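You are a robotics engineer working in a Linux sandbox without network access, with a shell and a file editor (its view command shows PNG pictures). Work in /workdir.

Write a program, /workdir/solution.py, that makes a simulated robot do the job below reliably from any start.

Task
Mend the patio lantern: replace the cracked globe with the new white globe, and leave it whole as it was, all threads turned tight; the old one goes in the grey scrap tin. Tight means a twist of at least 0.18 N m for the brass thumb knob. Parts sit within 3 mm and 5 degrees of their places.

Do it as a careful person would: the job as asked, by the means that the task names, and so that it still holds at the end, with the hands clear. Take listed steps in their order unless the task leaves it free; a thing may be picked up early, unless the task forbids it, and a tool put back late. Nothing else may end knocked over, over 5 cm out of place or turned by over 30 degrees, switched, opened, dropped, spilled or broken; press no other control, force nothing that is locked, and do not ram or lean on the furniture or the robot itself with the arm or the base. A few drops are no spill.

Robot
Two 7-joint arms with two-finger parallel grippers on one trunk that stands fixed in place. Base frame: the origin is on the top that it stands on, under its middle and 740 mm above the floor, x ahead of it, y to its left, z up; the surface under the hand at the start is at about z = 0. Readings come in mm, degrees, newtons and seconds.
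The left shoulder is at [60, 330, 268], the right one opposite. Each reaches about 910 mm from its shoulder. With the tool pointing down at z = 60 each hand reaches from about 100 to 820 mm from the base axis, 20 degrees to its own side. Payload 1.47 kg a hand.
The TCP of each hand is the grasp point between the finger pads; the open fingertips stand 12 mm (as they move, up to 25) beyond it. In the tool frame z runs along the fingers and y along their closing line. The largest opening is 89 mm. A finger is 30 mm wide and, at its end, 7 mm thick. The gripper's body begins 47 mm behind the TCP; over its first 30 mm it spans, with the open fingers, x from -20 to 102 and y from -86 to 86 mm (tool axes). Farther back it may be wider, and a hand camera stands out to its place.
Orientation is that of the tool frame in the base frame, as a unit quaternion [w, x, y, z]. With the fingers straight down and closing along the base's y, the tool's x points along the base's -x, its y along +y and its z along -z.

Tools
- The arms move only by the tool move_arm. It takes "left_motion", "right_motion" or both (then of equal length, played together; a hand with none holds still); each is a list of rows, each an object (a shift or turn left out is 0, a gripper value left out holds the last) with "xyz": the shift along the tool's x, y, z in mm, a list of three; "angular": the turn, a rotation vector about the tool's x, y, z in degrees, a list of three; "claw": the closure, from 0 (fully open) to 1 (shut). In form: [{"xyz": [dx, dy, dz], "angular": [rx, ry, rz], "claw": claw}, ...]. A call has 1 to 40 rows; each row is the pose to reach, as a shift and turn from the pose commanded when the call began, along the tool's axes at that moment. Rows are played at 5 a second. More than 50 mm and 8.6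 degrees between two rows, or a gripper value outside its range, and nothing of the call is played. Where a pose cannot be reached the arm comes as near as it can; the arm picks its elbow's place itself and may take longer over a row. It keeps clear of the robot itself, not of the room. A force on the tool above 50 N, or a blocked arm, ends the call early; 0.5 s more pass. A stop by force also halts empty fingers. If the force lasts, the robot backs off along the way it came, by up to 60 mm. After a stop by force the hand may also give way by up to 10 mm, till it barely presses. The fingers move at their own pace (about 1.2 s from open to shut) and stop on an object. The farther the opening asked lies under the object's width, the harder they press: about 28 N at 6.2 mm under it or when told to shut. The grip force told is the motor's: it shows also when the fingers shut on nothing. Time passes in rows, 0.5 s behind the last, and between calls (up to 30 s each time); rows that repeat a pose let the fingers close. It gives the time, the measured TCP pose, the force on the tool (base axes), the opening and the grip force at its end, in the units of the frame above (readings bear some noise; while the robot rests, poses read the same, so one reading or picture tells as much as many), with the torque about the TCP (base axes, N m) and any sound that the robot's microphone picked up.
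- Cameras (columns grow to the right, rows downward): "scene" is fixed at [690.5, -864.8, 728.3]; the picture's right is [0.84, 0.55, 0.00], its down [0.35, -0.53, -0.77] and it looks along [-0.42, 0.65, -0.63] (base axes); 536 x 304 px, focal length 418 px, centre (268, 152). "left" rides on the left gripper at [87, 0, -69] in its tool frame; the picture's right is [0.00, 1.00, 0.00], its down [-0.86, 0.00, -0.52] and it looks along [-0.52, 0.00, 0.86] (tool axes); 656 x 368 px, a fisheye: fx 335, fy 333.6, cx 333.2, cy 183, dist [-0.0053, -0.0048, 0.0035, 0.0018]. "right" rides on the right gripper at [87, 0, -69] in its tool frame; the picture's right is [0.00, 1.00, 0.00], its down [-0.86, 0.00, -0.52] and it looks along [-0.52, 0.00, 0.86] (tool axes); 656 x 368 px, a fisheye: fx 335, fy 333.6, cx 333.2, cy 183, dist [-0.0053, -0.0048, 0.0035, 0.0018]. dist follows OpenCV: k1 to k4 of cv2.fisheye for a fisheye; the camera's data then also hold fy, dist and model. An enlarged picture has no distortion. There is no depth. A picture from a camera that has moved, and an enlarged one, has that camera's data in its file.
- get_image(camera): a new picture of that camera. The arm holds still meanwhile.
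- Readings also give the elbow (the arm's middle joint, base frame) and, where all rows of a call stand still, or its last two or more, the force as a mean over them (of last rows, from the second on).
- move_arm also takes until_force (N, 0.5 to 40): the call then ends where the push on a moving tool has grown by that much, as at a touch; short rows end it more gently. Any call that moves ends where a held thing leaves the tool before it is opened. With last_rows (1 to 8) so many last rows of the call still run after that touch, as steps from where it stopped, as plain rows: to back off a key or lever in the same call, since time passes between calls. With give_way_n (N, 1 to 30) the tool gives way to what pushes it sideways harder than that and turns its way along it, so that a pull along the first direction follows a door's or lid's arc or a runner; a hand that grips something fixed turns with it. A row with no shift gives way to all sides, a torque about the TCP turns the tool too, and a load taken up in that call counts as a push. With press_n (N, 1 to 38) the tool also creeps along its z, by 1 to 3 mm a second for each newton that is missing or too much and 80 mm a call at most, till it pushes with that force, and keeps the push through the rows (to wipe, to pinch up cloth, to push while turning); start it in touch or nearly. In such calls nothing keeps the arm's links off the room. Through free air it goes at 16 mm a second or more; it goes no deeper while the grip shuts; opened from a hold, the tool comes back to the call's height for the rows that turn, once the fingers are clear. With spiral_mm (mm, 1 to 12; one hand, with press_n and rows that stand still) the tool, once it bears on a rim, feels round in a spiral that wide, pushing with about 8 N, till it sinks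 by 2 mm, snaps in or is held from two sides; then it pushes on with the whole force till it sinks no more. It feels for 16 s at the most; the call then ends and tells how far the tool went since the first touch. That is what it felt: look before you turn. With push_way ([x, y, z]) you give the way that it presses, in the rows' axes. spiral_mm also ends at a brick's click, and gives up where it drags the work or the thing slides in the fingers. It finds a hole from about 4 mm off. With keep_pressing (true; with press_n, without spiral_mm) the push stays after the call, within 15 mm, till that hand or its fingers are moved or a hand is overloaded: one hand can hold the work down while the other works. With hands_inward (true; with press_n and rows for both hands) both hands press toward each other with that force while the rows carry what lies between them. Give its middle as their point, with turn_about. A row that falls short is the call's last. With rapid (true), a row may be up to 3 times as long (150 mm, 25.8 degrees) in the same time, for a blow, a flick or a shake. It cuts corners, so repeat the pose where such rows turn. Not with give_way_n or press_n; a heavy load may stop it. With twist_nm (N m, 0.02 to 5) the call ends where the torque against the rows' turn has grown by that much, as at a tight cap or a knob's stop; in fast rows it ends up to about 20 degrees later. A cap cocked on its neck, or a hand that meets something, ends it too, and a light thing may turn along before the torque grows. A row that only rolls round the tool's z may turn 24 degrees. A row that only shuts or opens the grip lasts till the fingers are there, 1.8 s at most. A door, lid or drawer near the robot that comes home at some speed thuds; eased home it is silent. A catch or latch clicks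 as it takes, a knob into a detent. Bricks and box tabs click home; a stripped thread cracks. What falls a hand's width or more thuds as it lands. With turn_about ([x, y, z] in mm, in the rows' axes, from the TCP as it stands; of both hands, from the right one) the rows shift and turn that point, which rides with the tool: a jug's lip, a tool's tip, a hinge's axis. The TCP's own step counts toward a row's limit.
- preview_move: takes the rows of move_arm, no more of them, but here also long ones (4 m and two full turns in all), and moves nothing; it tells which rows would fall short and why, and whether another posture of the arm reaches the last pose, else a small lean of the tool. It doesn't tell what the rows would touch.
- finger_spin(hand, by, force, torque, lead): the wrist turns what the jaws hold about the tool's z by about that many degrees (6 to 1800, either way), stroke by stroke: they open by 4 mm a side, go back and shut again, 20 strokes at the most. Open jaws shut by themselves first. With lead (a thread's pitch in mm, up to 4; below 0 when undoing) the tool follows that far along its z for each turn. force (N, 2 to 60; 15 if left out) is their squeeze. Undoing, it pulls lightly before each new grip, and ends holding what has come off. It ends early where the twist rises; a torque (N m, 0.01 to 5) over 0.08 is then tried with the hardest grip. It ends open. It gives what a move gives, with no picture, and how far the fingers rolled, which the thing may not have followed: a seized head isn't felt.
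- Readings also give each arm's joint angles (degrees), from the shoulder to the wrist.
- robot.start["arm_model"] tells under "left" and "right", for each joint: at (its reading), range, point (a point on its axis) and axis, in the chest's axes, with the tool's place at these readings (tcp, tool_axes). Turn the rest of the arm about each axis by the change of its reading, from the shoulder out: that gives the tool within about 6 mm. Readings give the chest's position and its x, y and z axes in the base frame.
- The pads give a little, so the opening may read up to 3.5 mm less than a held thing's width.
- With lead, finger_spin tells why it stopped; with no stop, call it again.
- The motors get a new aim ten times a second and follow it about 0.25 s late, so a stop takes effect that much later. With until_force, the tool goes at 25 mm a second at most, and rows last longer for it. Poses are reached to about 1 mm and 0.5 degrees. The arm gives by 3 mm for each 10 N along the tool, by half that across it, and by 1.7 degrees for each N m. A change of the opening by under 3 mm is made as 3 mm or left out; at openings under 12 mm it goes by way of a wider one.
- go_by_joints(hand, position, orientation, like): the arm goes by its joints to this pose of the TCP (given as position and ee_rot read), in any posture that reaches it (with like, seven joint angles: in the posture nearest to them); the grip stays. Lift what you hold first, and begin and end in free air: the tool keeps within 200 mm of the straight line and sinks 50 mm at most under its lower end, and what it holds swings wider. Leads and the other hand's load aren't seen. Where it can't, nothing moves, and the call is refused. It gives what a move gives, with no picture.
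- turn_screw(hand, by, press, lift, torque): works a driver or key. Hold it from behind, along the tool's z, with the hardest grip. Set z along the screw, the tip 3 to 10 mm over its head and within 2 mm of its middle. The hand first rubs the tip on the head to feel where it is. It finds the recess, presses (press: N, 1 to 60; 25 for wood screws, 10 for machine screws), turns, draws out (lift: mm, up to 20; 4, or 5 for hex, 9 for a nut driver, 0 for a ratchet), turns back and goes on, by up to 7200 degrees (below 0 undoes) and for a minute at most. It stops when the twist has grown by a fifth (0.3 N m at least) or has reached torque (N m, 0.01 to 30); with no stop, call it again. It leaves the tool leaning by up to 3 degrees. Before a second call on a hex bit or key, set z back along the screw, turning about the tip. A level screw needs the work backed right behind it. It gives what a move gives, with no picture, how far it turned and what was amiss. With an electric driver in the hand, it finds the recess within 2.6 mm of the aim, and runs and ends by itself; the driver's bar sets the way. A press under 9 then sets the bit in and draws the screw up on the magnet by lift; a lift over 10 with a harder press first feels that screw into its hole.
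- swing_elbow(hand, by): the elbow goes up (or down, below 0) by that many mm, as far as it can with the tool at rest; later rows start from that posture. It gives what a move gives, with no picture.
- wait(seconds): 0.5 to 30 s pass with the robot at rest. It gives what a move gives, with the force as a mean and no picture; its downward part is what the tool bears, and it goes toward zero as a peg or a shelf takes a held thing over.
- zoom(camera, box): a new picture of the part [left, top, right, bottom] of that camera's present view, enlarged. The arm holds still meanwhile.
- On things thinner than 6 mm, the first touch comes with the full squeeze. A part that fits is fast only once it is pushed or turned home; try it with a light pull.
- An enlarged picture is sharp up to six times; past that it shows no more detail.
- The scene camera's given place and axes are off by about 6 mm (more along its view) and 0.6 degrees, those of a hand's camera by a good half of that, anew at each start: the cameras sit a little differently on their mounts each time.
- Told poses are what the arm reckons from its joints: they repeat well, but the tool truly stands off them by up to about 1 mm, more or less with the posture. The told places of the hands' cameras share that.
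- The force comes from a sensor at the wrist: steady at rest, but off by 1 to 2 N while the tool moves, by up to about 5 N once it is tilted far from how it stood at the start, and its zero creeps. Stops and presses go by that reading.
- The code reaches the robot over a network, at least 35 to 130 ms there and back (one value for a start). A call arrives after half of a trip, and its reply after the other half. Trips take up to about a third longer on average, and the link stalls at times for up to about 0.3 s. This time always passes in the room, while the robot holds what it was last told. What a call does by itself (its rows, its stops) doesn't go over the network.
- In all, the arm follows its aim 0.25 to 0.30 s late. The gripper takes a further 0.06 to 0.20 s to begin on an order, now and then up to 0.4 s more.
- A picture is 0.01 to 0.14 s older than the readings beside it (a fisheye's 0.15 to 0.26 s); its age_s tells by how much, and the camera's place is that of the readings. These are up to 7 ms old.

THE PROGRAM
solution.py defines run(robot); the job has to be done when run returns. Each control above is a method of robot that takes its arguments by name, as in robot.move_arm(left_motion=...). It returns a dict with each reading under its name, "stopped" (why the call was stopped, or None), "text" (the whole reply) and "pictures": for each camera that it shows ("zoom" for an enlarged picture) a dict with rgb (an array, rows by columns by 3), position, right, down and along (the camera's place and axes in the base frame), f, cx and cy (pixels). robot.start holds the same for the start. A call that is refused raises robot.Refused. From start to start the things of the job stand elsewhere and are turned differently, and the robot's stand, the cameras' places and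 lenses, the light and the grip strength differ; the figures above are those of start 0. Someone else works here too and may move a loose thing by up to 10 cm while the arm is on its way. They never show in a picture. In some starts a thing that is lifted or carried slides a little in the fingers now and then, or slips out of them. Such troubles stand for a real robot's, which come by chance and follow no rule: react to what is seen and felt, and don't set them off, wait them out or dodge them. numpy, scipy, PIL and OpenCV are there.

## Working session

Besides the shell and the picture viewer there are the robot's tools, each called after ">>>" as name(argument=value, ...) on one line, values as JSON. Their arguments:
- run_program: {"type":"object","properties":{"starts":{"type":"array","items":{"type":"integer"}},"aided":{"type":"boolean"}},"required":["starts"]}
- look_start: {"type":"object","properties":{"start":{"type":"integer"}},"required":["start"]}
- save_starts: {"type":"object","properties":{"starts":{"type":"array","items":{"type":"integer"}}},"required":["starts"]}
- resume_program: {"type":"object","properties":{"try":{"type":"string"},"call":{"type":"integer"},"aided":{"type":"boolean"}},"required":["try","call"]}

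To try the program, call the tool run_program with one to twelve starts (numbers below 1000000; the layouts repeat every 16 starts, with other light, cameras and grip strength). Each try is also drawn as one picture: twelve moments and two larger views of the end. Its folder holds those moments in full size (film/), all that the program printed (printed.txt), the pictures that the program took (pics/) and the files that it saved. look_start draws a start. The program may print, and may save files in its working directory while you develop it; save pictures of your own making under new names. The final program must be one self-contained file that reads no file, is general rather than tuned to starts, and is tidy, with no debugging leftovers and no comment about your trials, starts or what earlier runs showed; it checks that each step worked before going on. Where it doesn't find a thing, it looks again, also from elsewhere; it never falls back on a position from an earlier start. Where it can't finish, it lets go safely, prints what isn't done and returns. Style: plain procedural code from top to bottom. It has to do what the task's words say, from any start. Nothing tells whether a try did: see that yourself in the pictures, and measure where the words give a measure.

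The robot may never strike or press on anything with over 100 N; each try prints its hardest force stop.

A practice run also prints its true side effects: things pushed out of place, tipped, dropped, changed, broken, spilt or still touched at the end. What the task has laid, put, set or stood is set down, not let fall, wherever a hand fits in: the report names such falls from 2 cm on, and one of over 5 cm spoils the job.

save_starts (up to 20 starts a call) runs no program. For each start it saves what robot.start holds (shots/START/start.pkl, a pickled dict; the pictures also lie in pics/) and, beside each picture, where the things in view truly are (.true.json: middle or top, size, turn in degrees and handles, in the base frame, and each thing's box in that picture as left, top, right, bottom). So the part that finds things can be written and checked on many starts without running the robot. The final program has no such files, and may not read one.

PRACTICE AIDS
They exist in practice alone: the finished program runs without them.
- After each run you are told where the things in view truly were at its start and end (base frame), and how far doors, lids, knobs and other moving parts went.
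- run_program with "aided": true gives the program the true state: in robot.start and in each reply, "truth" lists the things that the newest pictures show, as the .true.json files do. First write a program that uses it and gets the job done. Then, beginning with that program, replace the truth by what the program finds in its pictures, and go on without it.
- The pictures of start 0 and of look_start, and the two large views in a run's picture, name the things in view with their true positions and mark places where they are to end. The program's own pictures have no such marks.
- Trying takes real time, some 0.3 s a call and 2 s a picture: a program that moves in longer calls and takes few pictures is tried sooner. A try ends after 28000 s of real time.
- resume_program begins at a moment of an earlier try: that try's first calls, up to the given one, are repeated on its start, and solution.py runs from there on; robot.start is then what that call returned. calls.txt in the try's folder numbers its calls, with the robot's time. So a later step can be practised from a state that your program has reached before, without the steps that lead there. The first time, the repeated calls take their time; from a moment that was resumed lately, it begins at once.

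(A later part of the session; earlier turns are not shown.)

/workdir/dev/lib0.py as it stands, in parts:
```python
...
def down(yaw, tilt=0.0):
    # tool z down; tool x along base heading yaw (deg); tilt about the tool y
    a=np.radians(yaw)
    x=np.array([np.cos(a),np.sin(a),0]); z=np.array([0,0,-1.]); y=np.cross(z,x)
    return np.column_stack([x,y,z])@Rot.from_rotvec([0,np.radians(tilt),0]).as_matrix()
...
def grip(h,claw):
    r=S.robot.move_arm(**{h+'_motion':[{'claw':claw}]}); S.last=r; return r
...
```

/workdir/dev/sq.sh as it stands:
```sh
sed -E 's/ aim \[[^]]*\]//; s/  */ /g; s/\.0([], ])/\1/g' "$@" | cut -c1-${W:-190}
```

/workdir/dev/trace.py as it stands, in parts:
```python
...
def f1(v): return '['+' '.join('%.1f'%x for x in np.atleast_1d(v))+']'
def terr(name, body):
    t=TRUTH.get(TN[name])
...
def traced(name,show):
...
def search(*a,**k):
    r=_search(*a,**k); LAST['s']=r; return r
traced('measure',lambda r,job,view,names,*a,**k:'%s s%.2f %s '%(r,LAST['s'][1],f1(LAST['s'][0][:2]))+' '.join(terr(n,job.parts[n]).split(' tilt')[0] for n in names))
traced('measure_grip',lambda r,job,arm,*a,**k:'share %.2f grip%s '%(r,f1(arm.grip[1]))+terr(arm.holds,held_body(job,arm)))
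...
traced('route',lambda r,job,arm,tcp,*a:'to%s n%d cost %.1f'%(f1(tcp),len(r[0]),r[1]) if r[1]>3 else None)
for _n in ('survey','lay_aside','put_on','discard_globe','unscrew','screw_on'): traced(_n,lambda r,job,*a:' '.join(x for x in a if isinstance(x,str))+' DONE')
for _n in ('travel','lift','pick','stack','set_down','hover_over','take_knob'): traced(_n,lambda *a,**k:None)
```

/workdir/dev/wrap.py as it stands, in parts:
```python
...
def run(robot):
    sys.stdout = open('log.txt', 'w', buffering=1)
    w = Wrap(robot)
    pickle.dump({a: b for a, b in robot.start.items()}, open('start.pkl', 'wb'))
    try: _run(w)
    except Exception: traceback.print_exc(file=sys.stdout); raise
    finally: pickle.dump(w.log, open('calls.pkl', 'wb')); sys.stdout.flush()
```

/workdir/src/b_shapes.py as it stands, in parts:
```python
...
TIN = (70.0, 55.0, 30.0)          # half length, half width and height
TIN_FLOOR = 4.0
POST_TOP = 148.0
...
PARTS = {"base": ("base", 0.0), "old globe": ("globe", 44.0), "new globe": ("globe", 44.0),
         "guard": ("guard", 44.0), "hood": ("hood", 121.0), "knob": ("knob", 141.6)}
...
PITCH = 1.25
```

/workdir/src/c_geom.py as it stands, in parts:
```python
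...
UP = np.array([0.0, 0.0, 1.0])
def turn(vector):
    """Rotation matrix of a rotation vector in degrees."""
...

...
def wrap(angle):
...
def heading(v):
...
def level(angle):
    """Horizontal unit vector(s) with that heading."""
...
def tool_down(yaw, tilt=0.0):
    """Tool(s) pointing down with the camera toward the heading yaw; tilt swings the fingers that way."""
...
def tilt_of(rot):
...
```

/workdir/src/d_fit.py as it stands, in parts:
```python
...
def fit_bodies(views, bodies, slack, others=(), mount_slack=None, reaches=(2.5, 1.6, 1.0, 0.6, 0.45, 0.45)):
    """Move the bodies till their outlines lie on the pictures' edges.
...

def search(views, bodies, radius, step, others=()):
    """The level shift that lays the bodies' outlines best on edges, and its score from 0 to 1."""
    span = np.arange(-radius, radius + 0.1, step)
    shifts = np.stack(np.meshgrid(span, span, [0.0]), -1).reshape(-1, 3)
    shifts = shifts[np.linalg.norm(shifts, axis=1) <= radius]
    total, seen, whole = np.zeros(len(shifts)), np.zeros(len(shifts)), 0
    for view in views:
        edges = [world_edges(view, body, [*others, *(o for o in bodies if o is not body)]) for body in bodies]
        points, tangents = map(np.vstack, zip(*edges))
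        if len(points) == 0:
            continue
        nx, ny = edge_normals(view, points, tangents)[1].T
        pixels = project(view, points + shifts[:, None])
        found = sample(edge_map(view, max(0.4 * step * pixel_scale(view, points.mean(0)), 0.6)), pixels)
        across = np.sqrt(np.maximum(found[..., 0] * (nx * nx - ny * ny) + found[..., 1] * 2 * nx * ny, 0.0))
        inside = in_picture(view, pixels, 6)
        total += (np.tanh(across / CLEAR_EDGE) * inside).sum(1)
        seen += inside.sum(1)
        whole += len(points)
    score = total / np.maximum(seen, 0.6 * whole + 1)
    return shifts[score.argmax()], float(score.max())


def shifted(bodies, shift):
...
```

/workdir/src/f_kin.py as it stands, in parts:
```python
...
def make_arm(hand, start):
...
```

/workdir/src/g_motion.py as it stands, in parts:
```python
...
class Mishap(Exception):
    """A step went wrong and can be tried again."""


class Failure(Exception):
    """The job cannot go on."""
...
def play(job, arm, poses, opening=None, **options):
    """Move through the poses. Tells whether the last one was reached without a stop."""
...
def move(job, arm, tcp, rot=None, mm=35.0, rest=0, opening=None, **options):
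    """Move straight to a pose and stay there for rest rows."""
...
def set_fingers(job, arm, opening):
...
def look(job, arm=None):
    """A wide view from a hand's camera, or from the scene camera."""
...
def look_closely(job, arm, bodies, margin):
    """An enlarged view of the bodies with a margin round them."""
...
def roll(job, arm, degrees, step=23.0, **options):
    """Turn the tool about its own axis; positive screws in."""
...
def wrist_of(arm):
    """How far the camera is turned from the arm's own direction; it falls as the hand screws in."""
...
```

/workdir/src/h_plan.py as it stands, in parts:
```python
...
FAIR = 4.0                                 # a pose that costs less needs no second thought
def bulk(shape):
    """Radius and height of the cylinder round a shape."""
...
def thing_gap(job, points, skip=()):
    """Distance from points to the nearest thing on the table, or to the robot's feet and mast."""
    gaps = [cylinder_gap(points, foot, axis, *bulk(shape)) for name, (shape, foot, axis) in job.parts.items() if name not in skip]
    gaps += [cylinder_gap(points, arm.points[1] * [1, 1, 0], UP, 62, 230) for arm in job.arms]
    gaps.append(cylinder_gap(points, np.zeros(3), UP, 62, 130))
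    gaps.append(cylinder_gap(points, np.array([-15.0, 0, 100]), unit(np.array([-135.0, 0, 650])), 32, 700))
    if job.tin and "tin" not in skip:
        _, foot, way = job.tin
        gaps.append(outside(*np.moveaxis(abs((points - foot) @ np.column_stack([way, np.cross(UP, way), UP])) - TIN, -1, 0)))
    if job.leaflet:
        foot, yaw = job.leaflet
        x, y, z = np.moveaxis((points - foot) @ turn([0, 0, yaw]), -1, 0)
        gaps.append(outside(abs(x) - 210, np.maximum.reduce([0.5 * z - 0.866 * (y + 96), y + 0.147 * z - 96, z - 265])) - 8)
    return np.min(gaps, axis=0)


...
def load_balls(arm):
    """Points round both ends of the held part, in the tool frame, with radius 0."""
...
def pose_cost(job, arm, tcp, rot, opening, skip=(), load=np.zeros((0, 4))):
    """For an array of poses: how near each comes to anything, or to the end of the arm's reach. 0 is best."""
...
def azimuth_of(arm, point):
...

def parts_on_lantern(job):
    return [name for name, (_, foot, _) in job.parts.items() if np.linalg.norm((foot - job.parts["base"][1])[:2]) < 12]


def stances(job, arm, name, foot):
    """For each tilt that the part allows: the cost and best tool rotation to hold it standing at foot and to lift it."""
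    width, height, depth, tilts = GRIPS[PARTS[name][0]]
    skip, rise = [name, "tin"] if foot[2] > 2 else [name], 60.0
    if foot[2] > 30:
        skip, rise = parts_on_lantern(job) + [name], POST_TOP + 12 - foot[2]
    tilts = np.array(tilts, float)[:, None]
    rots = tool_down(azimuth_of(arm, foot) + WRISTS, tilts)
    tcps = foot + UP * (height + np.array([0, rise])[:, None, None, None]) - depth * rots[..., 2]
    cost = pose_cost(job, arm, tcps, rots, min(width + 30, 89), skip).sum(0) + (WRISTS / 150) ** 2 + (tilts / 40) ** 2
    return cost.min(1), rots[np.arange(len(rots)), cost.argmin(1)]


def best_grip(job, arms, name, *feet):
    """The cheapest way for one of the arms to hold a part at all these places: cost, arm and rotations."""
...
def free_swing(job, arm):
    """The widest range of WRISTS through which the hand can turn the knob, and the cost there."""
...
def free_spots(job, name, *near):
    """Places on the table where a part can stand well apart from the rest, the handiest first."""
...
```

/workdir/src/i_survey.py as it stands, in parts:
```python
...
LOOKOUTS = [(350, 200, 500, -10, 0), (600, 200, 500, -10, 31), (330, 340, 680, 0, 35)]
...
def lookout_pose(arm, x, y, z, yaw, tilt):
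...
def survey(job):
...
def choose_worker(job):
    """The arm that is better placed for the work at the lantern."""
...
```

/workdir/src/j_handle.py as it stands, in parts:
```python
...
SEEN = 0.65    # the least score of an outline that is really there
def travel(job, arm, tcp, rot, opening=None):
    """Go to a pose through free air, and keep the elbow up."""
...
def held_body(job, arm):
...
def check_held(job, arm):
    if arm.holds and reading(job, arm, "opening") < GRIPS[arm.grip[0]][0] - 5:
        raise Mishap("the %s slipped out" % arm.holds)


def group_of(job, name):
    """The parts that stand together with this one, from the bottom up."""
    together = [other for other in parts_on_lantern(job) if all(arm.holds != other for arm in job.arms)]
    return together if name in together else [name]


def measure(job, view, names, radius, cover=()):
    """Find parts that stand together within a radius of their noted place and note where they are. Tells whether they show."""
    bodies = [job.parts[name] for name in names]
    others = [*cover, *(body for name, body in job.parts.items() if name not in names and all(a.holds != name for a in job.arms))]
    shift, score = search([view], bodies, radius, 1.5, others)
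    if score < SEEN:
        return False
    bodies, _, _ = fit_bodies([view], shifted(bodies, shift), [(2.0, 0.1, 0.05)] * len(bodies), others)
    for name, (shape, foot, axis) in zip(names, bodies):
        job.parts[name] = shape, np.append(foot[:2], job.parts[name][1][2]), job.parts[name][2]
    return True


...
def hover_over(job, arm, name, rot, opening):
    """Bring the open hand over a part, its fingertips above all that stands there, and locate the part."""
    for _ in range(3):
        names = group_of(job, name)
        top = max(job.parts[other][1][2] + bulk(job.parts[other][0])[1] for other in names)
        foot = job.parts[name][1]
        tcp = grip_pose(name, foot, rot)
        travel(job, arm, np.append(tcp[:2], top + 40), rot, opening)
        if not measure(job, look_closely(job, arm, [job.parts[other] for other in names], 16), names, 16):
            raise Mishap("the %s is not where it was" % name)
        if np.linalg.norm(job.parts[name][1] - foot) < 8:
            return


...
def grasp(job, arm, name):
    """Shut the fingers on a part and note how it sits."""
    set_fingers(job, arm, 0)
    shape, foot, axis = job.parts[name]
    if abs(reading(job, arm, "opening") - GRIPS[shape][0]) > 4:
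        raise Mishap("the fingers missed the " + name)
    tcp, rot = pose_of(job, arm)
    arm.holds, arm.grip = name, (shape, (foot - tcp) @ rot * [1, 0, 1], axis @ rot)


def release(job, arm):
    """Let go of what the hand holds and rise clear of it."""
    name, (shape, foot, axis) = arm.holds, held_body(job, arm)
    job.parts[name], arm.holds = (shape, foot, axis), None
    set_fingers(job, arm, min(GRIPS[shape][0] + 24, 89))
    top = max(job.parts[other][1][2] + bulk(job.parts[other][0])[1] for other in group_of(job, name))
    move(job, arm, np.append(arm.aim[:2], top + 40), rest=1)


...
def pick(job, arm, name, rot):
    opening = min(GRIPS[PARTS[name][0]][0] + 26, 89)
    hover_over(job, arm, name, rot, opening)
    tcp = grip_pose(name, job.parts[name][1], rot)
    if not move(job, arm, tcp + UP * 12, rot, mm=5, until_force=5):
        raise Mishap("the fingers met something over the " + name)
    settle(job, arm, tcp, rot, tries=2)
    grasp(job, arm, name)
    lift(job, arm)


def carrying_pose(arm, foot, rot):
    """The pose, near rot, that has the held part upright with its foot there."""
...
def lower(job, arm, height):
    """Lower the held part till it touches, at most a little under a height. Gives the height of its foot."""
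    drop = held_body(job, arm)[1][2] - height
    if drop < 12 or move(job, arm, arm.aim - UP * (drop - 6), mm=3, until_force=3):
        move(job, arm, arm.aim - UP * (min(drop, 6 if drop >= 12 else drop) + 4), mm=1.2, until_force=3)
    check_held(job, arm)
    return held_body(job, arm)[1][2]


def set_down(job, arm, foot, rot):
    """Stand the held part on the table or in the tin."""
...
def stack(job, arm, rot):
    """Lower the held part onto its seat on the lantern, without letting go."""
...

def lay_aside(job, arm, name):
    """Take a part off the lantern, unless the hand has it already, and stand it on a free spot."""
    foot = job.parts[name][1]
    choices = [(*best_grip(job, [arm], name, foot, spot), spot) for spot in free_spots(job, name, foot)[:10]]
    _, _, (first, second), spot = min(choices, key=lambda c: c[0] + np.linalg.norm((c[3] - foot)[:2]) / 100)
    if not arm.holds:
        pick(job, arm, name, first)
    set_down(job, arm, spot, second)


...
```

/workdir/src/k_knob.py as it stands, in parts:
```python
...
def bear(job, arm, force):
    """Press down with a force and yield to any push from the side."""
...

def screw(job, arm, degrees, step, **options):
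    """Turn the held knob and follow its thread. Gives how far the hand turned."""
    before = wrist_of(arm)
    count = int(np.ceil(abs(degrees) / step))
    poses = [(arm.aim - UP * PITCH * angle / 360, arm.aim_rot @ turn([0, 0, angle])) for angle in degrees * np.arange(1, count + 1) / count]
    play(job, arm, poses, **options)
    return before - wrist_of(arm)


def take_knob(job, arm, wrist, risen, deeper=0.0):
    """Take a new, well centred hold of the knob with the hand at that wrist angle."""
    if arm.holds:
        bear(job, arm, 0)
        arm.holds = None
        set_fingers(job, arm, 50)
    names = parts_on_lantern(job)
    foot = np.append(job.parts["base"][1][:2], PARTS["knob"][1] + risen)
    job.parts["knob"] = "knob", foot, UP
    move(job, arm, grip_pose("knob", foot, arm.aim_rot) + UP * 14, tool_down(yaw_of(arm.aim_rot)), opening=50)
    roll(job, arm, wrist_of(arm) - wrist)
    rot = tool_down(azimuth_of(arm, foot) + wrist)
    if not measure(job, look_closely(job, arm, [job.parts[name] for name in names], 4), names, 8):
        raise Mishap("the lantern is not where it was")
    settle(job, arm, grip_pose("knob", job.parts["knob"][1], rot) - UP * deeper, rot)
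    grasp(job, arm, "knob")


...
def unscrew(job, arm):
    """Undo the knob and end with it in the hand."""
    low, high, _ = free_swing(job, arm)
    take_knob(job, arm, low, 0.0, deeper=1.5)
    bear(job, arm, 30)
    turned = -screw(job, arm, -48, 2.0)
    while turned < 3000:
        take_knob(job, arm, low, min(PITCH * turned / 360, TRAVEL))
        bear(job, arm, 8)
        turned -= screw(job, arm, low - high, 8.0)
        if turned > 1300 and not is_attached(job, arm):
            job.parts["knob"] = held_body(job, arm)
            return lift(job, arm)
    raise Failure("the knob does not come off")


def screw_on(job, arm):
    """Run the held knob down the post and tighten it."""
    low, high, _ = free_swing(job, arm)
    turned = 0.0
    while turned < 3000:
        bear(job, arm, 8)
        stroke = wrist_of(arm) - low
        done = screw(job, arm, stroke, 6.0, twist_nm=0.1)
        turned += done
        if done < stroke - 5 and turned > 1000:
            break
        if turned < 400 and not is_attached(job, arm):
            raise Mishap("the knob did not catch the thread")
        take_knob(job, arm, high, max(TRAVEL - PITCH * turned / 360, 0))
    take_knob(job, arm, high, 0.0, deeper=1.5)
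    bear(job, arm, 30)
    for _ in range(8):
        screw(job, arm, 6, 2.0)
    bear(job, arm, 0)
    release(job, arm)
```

```bash
cd /workdir; python3 - <<'E'
def sub(f,a,b,c=1):
    s=open(f).read(); assert a in s,(f,a); open(f,'w').write(s.replace(a,b))
def cut(f,a,b,new):
    s=open(f).read(); i=s.index(a); j=s.index(b,i) if b else len(s); open(f,'w').write(s[:i]+new+s[j:])
sub('src/g_motion.py','''    """A step went wrong and can be tried again."""
''','''    """A step went wrong and can be tried again. Its arguments: what happened, then the things to be found anew."""
''')
sub('src/d_fit.py','''def search(views, bodies, radius, step, others=()):
    """The level shift that lays the bodies' outlines best on edges, and its score from 0 to 1."""''','''def search(views, bodies, radius, step, others=(), allowed=None):
    """The level shift that lays the bodies' outlines best on edges, and its score from 0 to 1."""''')
sub('src/d_fit.py','''    score = total / np.maximum(seen, 0.6 * whole + 1)
''','''    score = total / np.maximum(seen, 0.6 * whole + 1) * (allowed(shifts) if allowed else 1.0)
''')
sub('src/h_plan.py','''abs((points - foot) @ np.column_stack([way, np.cross(UP, way), UP])) - TIN, -1, 0)))''','''abs((points - foot + 10 * UP) @ np.column_stack([way, np.cross(UP, way), UP])) - TIN, -1, 0)))''')
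sub('src/h_plan.py','''    tilts = np.array(tilts, float)[:, None]
''','''    if arm.holds:
        tilts = [np.degrees(np.arctan2(arm.grip[2][0], -arm.grip[2][2]))]
    tilts = np.array(tilts, float)[:, None]
''')
f='src/j_handle.py'
sub(f,'raise Mishap("the %s slipped out" % arm.holds)','''name, job.parts[arm.holds], arm.holds = arm.holds, held_body(job, arm), None
        raise Mishap("the %s slipped out" % name, name)''')
sub(f,'raise Mishap("the %s is not where it was" % name)','raise Mishap("the %s is not where it was" % name, name)')
sub(f,'raise Mishap("the fingers missed the " + name)','raise Mishap("the fingers missed the " + name, name)')
sub(f,'raise Mishap("the fingers met something over the " + name)','raise Mishap("the fingers met something over the " + name, name)')
sub(f,'raise Mishap("the lantern is not where it was")','raise Mishap("the lantern is not where it was", "base")')
sub('src/k_knob.py','raise Mishap("the lantern is not where it was")','raise Mishap("the lantern is not where it was", "base")')
cut(f,'def lay_aside',None,'')
sub(f,'''def parts_on''','''def parts_on''') if 0 else None
sub(f,'''    together = [other for other in parts_on_lantern(job) if all(arm.holds != other for arm in job.arms)]
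    return together if name in together else [name]
''','''    together = parts_on_lantern(job)
    return together if name in together else [name]


def bystanders(job, names):
    """The bodies of all other parts that are not in a hand."""
    return [body for name, body in job.parts.items() if name not in [*names, *(arm.holds for arm in job.arms)]]


def top_of(job, name):
    """The height of all that stands with a part."""
    return max(foot[2] + max(axis[2], 0) * bulk(shape)[1] + np.hypot(*axis[:2]) * bulk(shape)[0]
               for shape, foot, axis in (job.parts[other] for other in group_of(job, name)))
''')
sub(f,'''    others = [*cover, *(body for name, body in job.parts.items() if name not in names and all(a.holds != name for a in job.arms))]
''','''    others = [*cover, *bystanders(job, names)]
''')
sub(f,'''        top = max(job.parts[other][1][2] + bulk(job.parts[other][0])[1] for other in names)
''','')
sub(f,'np.append(tcp[:2], top + 40), rot, opening','np.append(tcp[:2], top_of(job, name) + 40), rot, opening')
sub(f,'''    top = max(job.parts[other][1][2] + bulk(job.parts[other][0])[1] for other in group_of(job, name))
    move(job, arm, np.append(arm.aim[:2], top + 40), rest=1)''','''    move(job, arm, np.append(arm.aim[:2], top_of(job, name) + 40), rest=1)''')
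sub('src/h_plan.py','''    return [name for name, (_, foot, _) in job.parts.items() if np.linalg.norm((foot - job.parts["base"][1])[:2]) < 12]''','''    return [name for name, (_, foot, _) in job.parts.items()
            if np.linalg.norm((foot - job.parts["base"][1])[:2]) < 12 and all(arm.holds != name for arm in job.arms)]''')
sub(f,'''    drop = held_body(job, arm)[1][2] - height
    if drop < 12 or move(job, arm, arm.aim - UP * (drop - 6), mm=3, until_force=3):
        move(job, arm, arm.aim - UP * (min(drop, 6 if drop >= 12 else drop) + 4), mm=1.2, until_force=3)
''','''    down = arm.aim + UP * (height - held_body(job, arm)[1][2])
    if arm.aim[2] - down[2] < 12 or move(job, arm, down + UP * 6, mm=3, until_force=3):
        move(job, arm, down - UP * 4, mm=1.2, until_force=3)
''')
s=open(f).read().rstrip()+'\n'; open(f,'w').write(s)
E
cat > src/l_recover.py <<'E'

# ---------------------------------------------------------------- finding again what was moved or has fallen


def middle_of(body):
    shape, foot, axis = body
    return foot + axis * bulk(shape)[1] / 2


def resting_bodies(shape, place):
    """The ways in which a part can rest at a place on the table, upright first."""
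    radius, height = bulk(shape)
    bodies = [(shape, place, UP)]
    if shape != "globe":
        bodies.append((shape, place + UP * height, -UP))
    if shape != "hood":
        ways = level(np.arange(0.0, 180 if shape == "globe" else 360, 15))
        bodies += [(shape, place + UP * radius - way * height / 2, way) for way in ways]
    return bodies


def look_over(job, arm, place, height, wrists):
    """Bring the camera to see a place from a height, by the handiest of these wrist angles."""
    tilt = max(tilt_of(arm.aim_rot), 0.0) if arm.holds else np.arange(0.0, 41.0, 10.0)[:, None]
    rots = tool_down(azimuth_of(arm, place) + np.array(wrists), tilt).reshape(-1, 3, 3)
    tcps = place - rots[..., 2] * (height - place[2]) / -rots[:, 2:, 2]
    best = (pose_cost(job, arm, tcps, rots, 89.0, [arm.holds], load_balls(arm)) + (tilt_of(rots) / 40) ** 2).argmin()
    travel(job, arm, tcps[best], rots[best], None if arm.holds else 89.0)


def look_round(job, arm, place, height):
    """Wide views of a place from different sides."""
    views = []
    for wrists in ((-90, -60, -30), (90, 60, 30)):
        look_over(job, arm, place, height, wrists)
        views.append(look(job, arm))
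    return views


def find_tin(job, views, radius):
    _, foot, way = job.tin
    tins = [("tin", foot, level(heading(way) + angle)) for angle in (range(-90, 90, 6) if radius > 30 else (-4, 0, 4))]
    (shift, score), tin = max(((search(views, [tin], radius, 3.0), tin) for tin in tins), key=lambda found: found[0][1])
    if score > 0.75:
        job.tin = shifted([tin], shift)[0]
    return score > 0.75


def find_lantern(job, arm, views, radius):
    names = parts_on_lantern(job)
    before = [job.parts[name] for name in names]
    shift, _ = search(views, before, radius, 3.0)
    job.parts.update(zip(names, shifted(before, shift)))
    look_over(job, arm, job.parts["base"][1] + UP * 100, 260 if arm.holds else 200, (0, -45, 45))
    cover = [held_body(job, arm)] if arm.holds else []
    if measure(job, look_closely(job, arm, [job.parts[name] for name in names], 16), names, 16, cover):
        return True
    job.parts.update(zip(names, before))
    return False


def find_part(job, arm, name, views, radius):
    """Search the table for a loose part in any resting pose, and confirm it from close by."""
    shape, place = job.parts[name][0], middle_of(job.parts[name]) * [1, 1, 0]
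    others = bystanders(job, [name])

    def vacant(shifts):
        return thing_gap(job, place + shifts + UP * 10, [name, "tin"]) > min(bulk(shape)[0], bulk(shape)[1] / 2) - 5

    guesses = [(*search(views, [body], radius, 3.0, others, vacant), body) for body in resting_bodies(shape, place)]
    tried = []
    for shift, _, body in sorted(guesses, key=lambda guess: -guess[1]):
        if len(tried) == 3 or any(np.linalg.norm(shift - other) < 25 for other in tried):
            continue
        tried.append(shift)
        spot = place + shift
        spot[2] = TIN_FLOOR if in_tin(job, spot) else 0.0
        job.parts[name] = shifted([body], spot - place)[0]
        look_over(job, arm, spot + UP * 20, top_of(job, name) + 70, (0, -45, 45, -90, 90))
        view = look_closely(job, arm, [job.parts[name]], 25)
        (shift, score), body = max(((search([view], [b], 14, 1.5, others), b) for b in resting_bodies(shape, spot)), key=lambda found: found[0][1])
        if score > SEEN:
            (job.parts[name],), _, _ = fit_bodies([view], shifted([body], shift), [(2.0, 0.1, 0.05 if body[2][2] else 5.0)], others)
            return True
    job.parts[name] = shape, place, UP
    return False


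def in_tin(job, point):
    _, foot, way = job.tin
    return (abs((point - foot) @ np.column_stack([way, np.cross(UP, way)])) < TIN[:2]).all()


def is_seated(job, arm, name):
    """Look whether a part sits in its place on the lantern, and if so note it there."""
    shape, seat = PARTS[name]
    below = [other for other in parts_on_lantern(job) if other != name]
    body = shape, job.parts["base"][1] + UP * seat, UP
    view = look_closely(job, arm, [body, *(job.parts[other] for other in below)], 8)
    others = bystanders(job, [name])
    shift, score = search([view], [body], 3, 1.0, others)
    ((_, foot, axis),), _, _ = fit_bodies([view], shifted([body], shift), [(1.5, 2.0, 2.0)], others)
    if score < SEEN or np.linalg.norm(foot - body[1]) > 3.5 or axis[2] < np.cos(np.radians(4)):
        return False
    job.parts[name] = body
    return measure(job, view, [*below, name], 4)


def find_again(job, arm, name):
    if name in PARTS and name != "base" and not arm.holds and np.linalg.norm((job.parts[name][1] - job.parts["base"][1])[:2]) < 30:
        look_over(job, arm, job.parts["base"][1] + UP * 100, 200, (0, -45, 45))
        if is_seated(job, arm, name):
            return
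    for height, radius in ((260, 130), (380, 300)):
        views = look_round(job, arm, (job.tin if name == "tin" else job.parts[name])[1] * [1, 1, 0], height)
        if name == "tin" and find_tin(job, views, radius) or name == "base" and find_lantern(job, arm, views, radius):
            return
        if name not in ("tin", "base") and find_part(job, arm, name, views, radius):
            return
    raise Failure("could not find the %s again" % name)


def back_off(job, arm):
    """Rise clear of whatever the hand is at; fingers without a part open first."""
    if not arm.holds:
        set_fingers(job, arm, 89)
    near = np.linalg.norm((arm.aim - job.parts["base"][1])[:2]) < 110
    lowest = arm.aim[2] - (held_body(job, arm)[1][2] if arm.holds else arm.aim[2] - 25)
    move(job, arm, np.append(arm.aim[:2], max(arm.aim[2], lowest + (175 if near else 90))), mm=10)


def attempt(job, step, *arguments):
    """Run a step; after a mishap find what is in doubt and run it again."""
    doubted = []
    for _ in range(8):
        try:
            while doubted:
                find_again(job, job.active, doubted[0])
                doubted.pop(0)
            return step(job, *arguments)
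        except Mishap as mishap:
            last, *names = mishap.args
            print("trying again:", last)
            doubted += [name for name in names if name not in doubted]
            back_off(job, job.active)
    raise Failure(last)
E
cat > src/z_run.py <<'E'

# ---------------------------------------------------------------- the job


def rest(job, arm):
    pose = lookout_pose(arm, *LOOKOUTS[-1])
    if np.linalg.norm(arm.aim - pose[0]) > 30:
        travel(job, arm, *pose)


def take_turn(job, arm):
    """Make room for an arm."""
    if job.active is not arm:
        rest(job, job.active)
    job.active = arm


def fetch(job, name, goal):
    """Pick up a part so that it can be stood at a goal, by way of a free spot if one hold does not serve both places.

    Gives the arm and its rotation at the goal. Only the worker acts at the lantern.
    """
    if job.active.holds:
        return job.active, best_grip(job, [job.active], name, goal)[2][0]
    foot = job.parts[name][1]
    givers, takers = ([job.worker] if place[2] > 30 else job.arms for place in (foot, goal))
    cost, arm, (first, second) = best_grip(job, [job.worker], name, foot, goal)
    if cost > FAIR and name.endswith("globe"):
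        relays = [(best_grip(job, givers, name, foot, spot), best_grip(job, takers, name, spot, goal), spot)
                  for spot in free_spots(job, name, foot, goal)]
        give, take, spot = min(relays, key=lambda relay: relay[0][0] + relay[1][0])
        if give[0] + take[0] < cost - 2:
            take_turn(job, give[1])
            pick(job, give[1], name, give[2][0])
            set_down(job, give[1], spot, give[2][1])
            _, arm, (first, second) = take
    take_turn(job, arm)
    pick(job, arm, name, first)
    return arm, second


def take_off_knob(job):
    if "knob" in parts_on_lantern(job):
        unscrew(job, job.worker)
    lay_aside(job, "knob")


def lay_aside(job, name):
    """Take a part off the lantern and stand it on a free spot."""
    arm = job.worker
    if arm.holds or name in parts_on_lantern(job):
        feet = [] if arm.holds else [job.parts[name][1]]
        base = job.parts["base"][1]
        spot = min(free_spots(job, name, base)[:10],
                   key=lambda spot: best_grip(job, [arm], name, *feet, spot)[0] + np.linalg.norm(spot - base) / 100)
        set_down(job, arm, spot, fetch(job, name, spot)[1])


def discard_globe(job):
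    """Stand the cracked globe in the tin."""
    if job.active.holds or not in_tin(job, middle_of(job.parts["old globe"])):
        arm, rot = fetch(job, "old globe", job.tin[1] + UP * TIN_FLOOR)
        travel(job, arm, *carrying_pose(arm, job.tin[1] + UP * 46, rot))
        if not find_tin(job, [look(job, arm)], 20):
            raise Mishap("the tin is not where it was", "tin")
        set_down(job, arm, job.tin[1] + UP * TIN_FLOOR, rot)


def put_on(job, name):
    """Seat a part on the lantern."""
    if name not in parts_on_lantern(job):
        arm, rot = fetch(job, name, job.parts["base"][1] + UP * PARTS[name][1])
        stack(job, arm, rot)
        release(job, arm)
        if not is_seated(job, arm, name):
            raise Mishap("the %s is not on its seat" % name, name)


def put_on_knob(job):
    arm, base = job.worker, job.parts["base"][1]
    fetch(job, "knob", base + UP * POST_TOP)
    stack(job, arm, tool_down(azimuth_of(arm, base) + free_swing(job, arm)[1]))
    screw_on(job, arm)


def run(robot):
    job = SimpleNamespace(robot=robot, now=dict(robot.start), arms=[make_arm(hand, robot.start) for hand in ("left", "right")])
    survey(job)
    job.active = job.worker = choose_worker(job)
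    attempt(job, calibrate, job.worker)
    attempt(job, take_off_knob)
    for name in ("hood", "guard"):
        attempt(job, lay_aside, name)
    attempt(job, discard_globe)
    for name in ("new globe", "guard", "hood"):
        attempt(job, put_on, name)
    attempt(job, put_on_knob)
    rest(job, job.worker)
E
python3 - <<'E'
s=open('/workdir/src/k_knob.py').read()
s=s.replace('''def screw(job, arm, degrees, step, **options):
    """Turn the held knob and follow its thread. Gives how far the hand turned."""
    before = wrist_of(arm)
    count = int(np.ceil(abs(degrees) / step))
    poses = [(arm.aim - UP * PITCH * angle / 360, arm.aim_rot @ turn([0, 0, angle])) for angle in degrees * np.arange(1, count + 1) / count]
    play(job, arm, poses, **options)
''','''def screw(job, arm, degrees, step, **options):
    """Turn the held knob. Gives how far the hand turned."""
    before = wrist_of(arm)
    roll(job, arm, degrees, step, **options)
''').replace('''        bear(job, arm, 8)
        turned -= screw(job, arm, low - high, 8.0)''','''        bear(job, arm, 6)
        turned -= screw(job, arm, low - high, 15.0)''').replace('''        bear(job, arm, 8)
        stroke''','''        bear(job, arm, 9)
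        stroke''').replace("6.0, twist_nm","10.0, twist_nm")
open('/workdir/src/k_knob.py','w').write(s)
s=open('/workdir/dev/trace.py').read()
s=s.replace("'unscrew','screw_on'","'unscrew','screw_on','find_again'")
s+='''traced('is_seated',lambda r,job,arm,name:'%s %s s%.2f'%(name,r,LAST['s'][1]))
traced('find_tin',lambda r,job,*a:'%s s%.2f %s'%(r,LAST['s'][1],f1(job.tin[1])))
traced('find_part',lambda r,job,arm,name,*a:'%s %s %s'%(r,f1(job.parts[name][2]),terr(name,job.parts[name])))
'''
s=s.replace("' '.join(terr(n,job.parts[n]).split(' tilt')[0] for n in names))","' '.join(terr(n,job.parts[n]).split(' tilt')[0] for n in dict.fromkeys([names[0],names[-1]])))")
open('/workdir/dev/trace.py','w').write(s)
s=open('/workdir/dev/wrap.py').read()
s=s.replace("except Exception: traceback.print_exc(file=sys.stdout); raise","except Exception as e: print('CRASH', repr(e), [(f.name, f.lineno) for f in traceback.extract_tb(e.__traceback__) if f.name != 'g'][-4:])")
open('/workdir/dev/wrap.py','w').write(s)
E
dev/build.sh dev/trace.py dev/wrap.py
```

```text
1510 solution.py
```

>>> run_program(starts=[0,3,7], aided=true)

```text
start 0: the program ran to its end; ended at 588 s after 384 calls; force stops 0; side effects: none; picture: runs/019_start0/film.png
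truly, at the start (base frame, mm): lantern base middle [411.0, -463.0, 74.0], turned -177.0 degrees; new white globe middle [497.0, -229.0, 35.0], turned -18.0 degrees; wire guard middle [411.0, -463.0, 82.0], turned -177.0 degrees; lantern hood middle [411.0, -463.0, 131.0], turned -177.0 degrees; brass thumb knob middle [411.0, -463.0, 151.0], turned -177.0 degrees; cracked globe middle [411.0, -463.0, 79.0], turned -177.0 degrees; lantern scrap top [226.0, 14.0, 4.0], turned -45.0 degrees; lantern leaflet middle [583.0, -19.0, 133.0], turned -31.0 degrees; grey scrap tin middle [226.0, 14.0, 15.0], turned -45.0 degrees
truly, at the end (base frame, mm): lantern base middle [410.0, -461.0, 74.0], turned -177.0 degrees; new white globe middle [410.0, -461.0, 79.0], turned -51.0 degrees; wire guard middle [411.0, -462.0, 82.0], turned -148.0 degrees; lantern hood middle [410.0, -461.0, 131.0], turned -137.0 degrees; brass thumb knob middle [410.0, -461.0, 151.0], turned -126.0 degrees; cracked globe middle [227.0, 13.0, 39.0], turned -100.0 degrees; lantern scrap top [226.0, 14.0, 4.0], turned -45.0 degrees

start 3: the program ran to its end; ended at 594 s after 403 calls; force stops 0; side effects: none; picture: runs/019_start3/film.png
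truly, at the start (base frame, mm): lantern base middle [172.0, -136.0, 74.0], turned -130.0 degrees; new white globe middle [408.0, -148.0, 35.0], turned -77.0 degrees; wire guard middle [172.0, -136.0, 82.0], turned -130.0 degrees; lantern hood middle [172.0, -136.0, 131.0], turned -130.0 degrees; brass thumb knob middle [172.0, -136.0, 151.0], turned -130.0 degrees; cracked globe middle [172.0, -136.0, 79.0], turned -130.0 degrees; lantern scrap top [370.0, 250.0, 4.0], turned -90.0 degrees; lantern leaflet middle [591.0, -60.0, 133.0], turned -94.0 degrees
truly, at the end (base frame, mm): lantern base middle [176.0, -136.0, 74.0], turned -132.0 degrees; new white globe middle [176.0, -137.0, 79.0], turned -102.0 degrees; wire guard middle [174.0, -137.0, 82.0], turned -132.0 degrees; lantern hood middle [175.0, -136.0, 131.0], turned -104.0 degrees; brass thumb knob middle [176.0, -136.0, 151.0], turned -89.0 degrees; cracked globe middle [370.0, 251.0, 39.0], turned -67.0 degrees; lantern scrap top [370.0, 250.0, 4.0], turned -90.0 degrees

start 7: the program ran to its end; ended at 611 s after 409 calls; force stops 0; side effects: none; picture: runs/019_start7/film.png
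truly, at the start (base frame, mm): lantern base middle [437.0, 253.0, 74.0], turned 43.0 degrees; new white globe middle [337.0, 26.0, 35.0], turned 20.0 degrees; wire guard middle [437.0, 253.0, 82.0], turned 43.0 degrees; lantern hood middle [437.0, 253.0, 131.0], turned 43.0 degrees; brass thumb knob middle [437.0, 253.0, 151.0], turned 43.0 degrees; cracked globe middle [437.0, 253.0, 79.0], turned 43.0 degrees; lantern scrap top [800.0, -20.0, 4.0], turned 180.0 degrees; lantern leaflet middle [472.0, -314.0, 133.0], turned -161.0 degrees
truly, at the end (base frame, mm): lantern base middle [438.0, 259.0, 74.0], turned 31.0 degrees; new white globe middle [439.0, 259.0, 79.0], turned 43.0 degrees; wire guard middle [439.0, 259.0, 82.0], turned 31.0 degrees; lantern hood middle [439.0, 259.0, 131.0], turned 73.0 degrees; brass thumb knob middle [438.0, 259.0, 151.0], turned 101.0 degrees; cracked globe middle [801.0, -20.0, 39.0], turned 33.0 degrees; lantern scrap top [800.0, -20.0, 4.0], turned 180.0 degrees
```

```bash
cd /workdir; W=170 dev/sq.sh runs/019_start0/log.txt | awk '/lay_aside hood DONE/{p=1} p' | head -90
```

```text
#157 t223 lay_aside hood DONE
#159 t226 measure True s0.93 [0.5 0.5] base err[-1.1 0.5 0] guard err[-1.2 -0.3 -0.5]
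#162 t232 settle [0.1 0.5 -0.4]
#163 t234 grasp guard p[409.9 -462.8 125.8] F[0.3 0 0.2] T0.01 w-0 op57.5
#166 t243 measure_grip share 0.90 grip[-0.2 -0.1 81.5] guard err[-1.5 -0.2 0.1] tilt 0.2/0
#169 t249 lower guard 0.4/0 p[440.5 -324.5 81.9] F[0 0 0.9] T0.00 w30 op57.5
#171 t251 lay_aside guard DONE
#173 t254 measure True s0.93 [0.5 0.5] base err[-0.9 0.4 0] old globe err[-0.8 -0.5 0]
#176 t261 grasp old globe p[410.3 -463.2 120.5] F[0.1 -0.1 0] T0.01 w0 op43.9
#179 t271 find_tin True s0.86 [226 12.3 0]
#181 t273 measure_grip share 0.85 grip[0.2 -0.4 76.4] old globe err[0.1 -1.2 -0.2] tilt 0.3/1
#184 t278 lower old globe 3.8/4 p[226.6 12.4 80.2] F[-0.4 -0.5 0.8] T0.00 w0 op42.8
#186 t281 discard_globe DONE
#188 t284 measure True s0.98 [2 -1] new globe err[-0.4 -0.5 0]
#192 t290 grasp new globe p[496.3 -229.8 75.6] F[0 0.1 0.3] T0.00 w-0 op44.4
#195 t295 measure_grip share 0.86 grip[0.2 0.1 75.4] new globe err[-1.7 0.4 0] tilt 0.5/0
#195 t295 measure True s0.93 [0.5 -1] base err[-0.7 0.3 0]
#197 t297 measure_grip share 0.88 grip[0.7 -0.1 74.8] new globe err[-0.7 0.2 1.1] tilt 0.0/0
#197 t297 measure True s0.91 [-1.5 0] base err[-1.4 0.5 0]
#202 t304 lower new globe 44.9/44 p[409.8 -463.5 119.7] F[0.3 -0.1 1] T0.01 w-0 op44.4
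#205 t307 measure True s0.93 [0.5 0.5] base err[-1.4 0.6 0] new globe err[-1 0.3 0]
#205 t307 is_seated new globe True s0.93
#205 t307 put_on new globe DONE
#207 t310 measure False s0.17 [-7 -13] guard err[-70.6 -16.3 -0.5]
#207 t310 hover_over RAISED Mishap('the guard is not where it was', 'guard')
trying again: the guard is not where it was
#215 t337 find_part True [-0 -0 1] guard err[-0.5 -0.1 -0.4] tilt 0.1/0
#215 t337 find_again guard DONE
#217 t342 measure True s0.96 [-1 -1] guard err[-0.7 -1.1 -0.4]
#221 t348 grasp guard p[510.1 -308.7 82] F[-0.1 -0.2 0.3] T0.00 w0 op57.5
#224 t352 measure_grip share 0.82 grip[0.5 0.2 81.6] guard err[-1.1 0.1 0.1] tilt 0.6/0
#224 t352 measure True s0.89 [0.5 0.5] base err[-0.3 0.8 0] new globe err[-0.5 0.5 0]
#226 t354 measure_grip share 0.82 grip[0.9 0.3 81.4] guard err[-1 0.1 0.6] tilt 0.3/1
#226 t354 measure True s0.89 [0 0] base err[-1.1 0.6 0] new globe err[-0.8 0.3 0]
#229 t364 lower guard 44.8/44 p[411.4 -464 126.2] F[0.1 0 0.8] T0.00 w0 op57.5
#232 t366 measure True s0.95 [0.5 -1] base err[-0.8 0.6 0] guard err[-0.8 0.2 -0.5]
#232 t366 is_seated guard True s0.95
#232 t366 put_on guard DONE
#234 t369 measure True s0.92 [-1 0.5] hood err[-0.7 -0.9 -0.5]
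#238 t375 grasp hood p[368.2 -227.5 35.1] F[-0.2 0.1 0.3] T0.00 w-0 op30.4
#241 t379 measure_grip share 0.90 grip[-0 -0 34.4] hood err[-0.8 -0.3 0.1] tilt 0.3/0
#241 t379 measure True s0.95 [0.5 0.5] base err[-0.9 0.9 0] guard err[-0.9 0.5 -0.5]
#245 t387 lower hood 121.0/121 p[410.4 -463.5 155.4] F[0 -0.3 0.9] T0.01 w-0 op30.4
#248 t389 measure True s0.92 [0.5 -1] base err[-1.3 0.5 0] hood err[-0.8 0.2 0.5]
#248 t389 is_seated hood True s0.92
#248 t389 put_on hood DONE
#250 t394 measure True s0.95 [0.5 0.5] knob err[0.3 -0.3 -0.5]
#253 t398 grasp knob p[368 -347.3 28.7] F[0.1 -0.2 0.1] T0.01 w90 op26.9
 !! 256 403.9 ['right hand out of reach, approached as far as the arm can: row 1']
#257 t404 measure_grip share 0.97 grip[0.3 -0.4 28.8] knob err[-0.9 -0.8 0.1] tilt 0.3/0
#257 t404 measure True s0.91 [0.5 0.5] base err[-0.8 0.8 0] hood err[-0.3 0.2 0.5]
#260 t408 settle [0.5 -0.2 0.3]
#261 t410 lower knob 146.8/147.6 p[410.6 -463.6 175.6] F[0.1 0.2 0.5] T0.01 w135 op26.9
#264 t413 bear 9 p[410.6 -463.6 175.6] F[-0.7 0.4 7.5] T0.01 w135 op26.9
#265 t420 screw 270/270 p[411.2 -463.3 174.6] F[-0.8 1.6 6.3] T0.03 w-135 op26.9 knob[411 -463 156] y137 base[411 -463] y-177.0
#272 t427 is_attached True p[410.9 -462.7 174.8] F[-1.8 0.8 -1] T-0.01 w-135 op26.9
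#281 t437 measure True s0.90 [-2 1] base err[-1.1 -0.2 0] hood err[-1.7 -0.8 0.5]
#283 t441 grasp knob p[410.3 -463.4 175.1] F[1 0.4 -0.2] T0.03 w135 op26.9
#286 t444 bear 9 p[410.3 -463.4 175.1] F[-0.3 0.8 7.2] T0.01 w135 op26.9
#287 t450 screw 270/270 p[410.8 -462.2 174.4] F[1 2.4 6.1] T0.03 w-135 op26.9 knob[411 -462 155] y-133 base[411 -462] y-176.0
#295 t459 measure True s0.91 [1 -0.5] base err[-0.1 -0.2 0] knob err[-0.6 -0.1 0.2]
#297 t462 grasp knob p[409.6 -461.9 174.7] F[1.9 0.8 0.1] T0.03 w135 op26.9
#301 t466 bear 9 p[409.6 -462.1 175] F[0 1 7.9] T0.02 w135 op26.9
#302 t472 screw 270/270 p[409.4 -462.5 173.9] F[-1.1 0 7.8] T0.03 w-135 op26.9 knob[410 -462 154] y-43 base[410 -462] y-175.0
#312 t484 measure True s0.91 [-0.5 1] base err[-0.6 0.3 0] knob err[-0.9 0.3 0.3]
#314 t487 grasp knob p[409.2 -461.6 173.1] F[2.2 1 0.1] T0.03 w135 op26.9
#319 t492 bear 9 p[409.5 -461.6 173.1] F[0.2 1.1 7.7] T0.02 w135 op26.9
#320 t498 screw 270/270 p[408.9 -462.4 172.5] F[1.7 -2 5.1] T0.03 w-135 op26.9 knob[410 -462 153] y47 base[410 -462] y-175.0
#330 t509 measure True s0.92 [-0.5 1] base err[-0.9 1.1 0] knob err[-1.3 1 0.4]
#332 t512 grasp knob p[409 -460.9 172.5] F[0.9 0.5 0.1] T0.03 w135 op26.9
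#335 t516 bear 9 p[409 -460.9 172.5] F[-0.7 0.8 7.7] T0.01 w135 op26.9
#336 t523 screw 270/270 p[408.4 -461.7 171.9] F[-1.5 -3.3 5.5] T0.01 w-135 op26.9 knob[410 -461 152] y137 base[410 -462] y-175.0
#346 t534 measure True s0.92 [1 -0.5] base err[0.7 0.7 0] knob err[-0 0.5 0.4]
#348 t537 grasp knob p[409.7 -461.3 171.2] F[-2.2 -0.9 0.2] T0.02 w135 op26.9
#354 t543 bear 9 p[409.5 -461.5 171.1] F[-1.4 1.3 8.9] T-0.02 w135 op26.9
 !! 355 549.9 ['stopped in row 25 (right hand): the torque grew by the amount asked; the commanded pose is now the measured one']
#355 t550 screw 232/270 p[409.4 -462.3 170.2] F[-0.4 -0.3 0.1] T-0.07 w-97 op26.9 knob[410 -462 151] y-95 base[410 -462] y-175.0
#359 t555 measure True s0.91 [-0.5 -0.5] base err[-0.3 0 0] knob err[-0.5 -0.6 0.1]
#361 t558 grasp knob p[409.7 -462.2 168.8] F[1.8 1 0.3] T0.03 w135 op26.5
#367 t564 bear 30 p[409.9 -462.5 166.2] F[-3.2 1 25.7] T-0.06 w135 op26.5
#368 t565 screw 6/6 p[410.3 -463.4 166.3] F[-1.7 -1.8 24.8] T0.41 w129 op26.5 knob[410 -462 151] y-96 base[410 -462] y-175.0
#369 t567 screw 6/6 p[410.2 -463.6 166.2] F[-4.1 -3.1 25.9] T0.45 w123 op26.9 knob[410 -462 151] y-98 base[410 -462] y-175.0
#370 t568 screw 6/6 p[410.1 -464.3 166.2] F[-4 -3.5 25.6] T0.47 w117 op26.9 knob[410 -462 151] y-99 base[410 -462] y-175.0
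#371 t569 screw 6/6 p[409.8 -464.4 166.2] F[-5.6 -3.7 25.7] T0.31 w111 op26.9 knob[410 -462 151] y-104 base[410 -462] y-176.0
#372 t570 screw 6/6 p[409.5 -464.2 166.1] F[-5.1 -3.1 25.9] T0.36 w105 op26.9 knob[410 -462 151] y-110 base[410 -462] y-176.0
#373 t571 screw 6/6 p[409.3 -464.2 166.1] F[-5.7 -3.9 25.7] T0.38 w99 op26.9 knob[410 -461 151] y-116 base[410 -462] y-176.0
#374 t572 screw 6/6 p[409 -464.1 166] F[-5.1 -3.1 25.7] T0.41 w93 op26.9 knob[410 -461 151] y-122 base[410 -461] y-176.0
#375 t574 screw 6/6 p[408.7 -463.8 166.1] F[-5.4 -3.1 25.6] T0.31 w87 op26.5 knob[410 -461 151] y-126 base[410 -461] y-176.0
#383 t582 screw_on DONE
```

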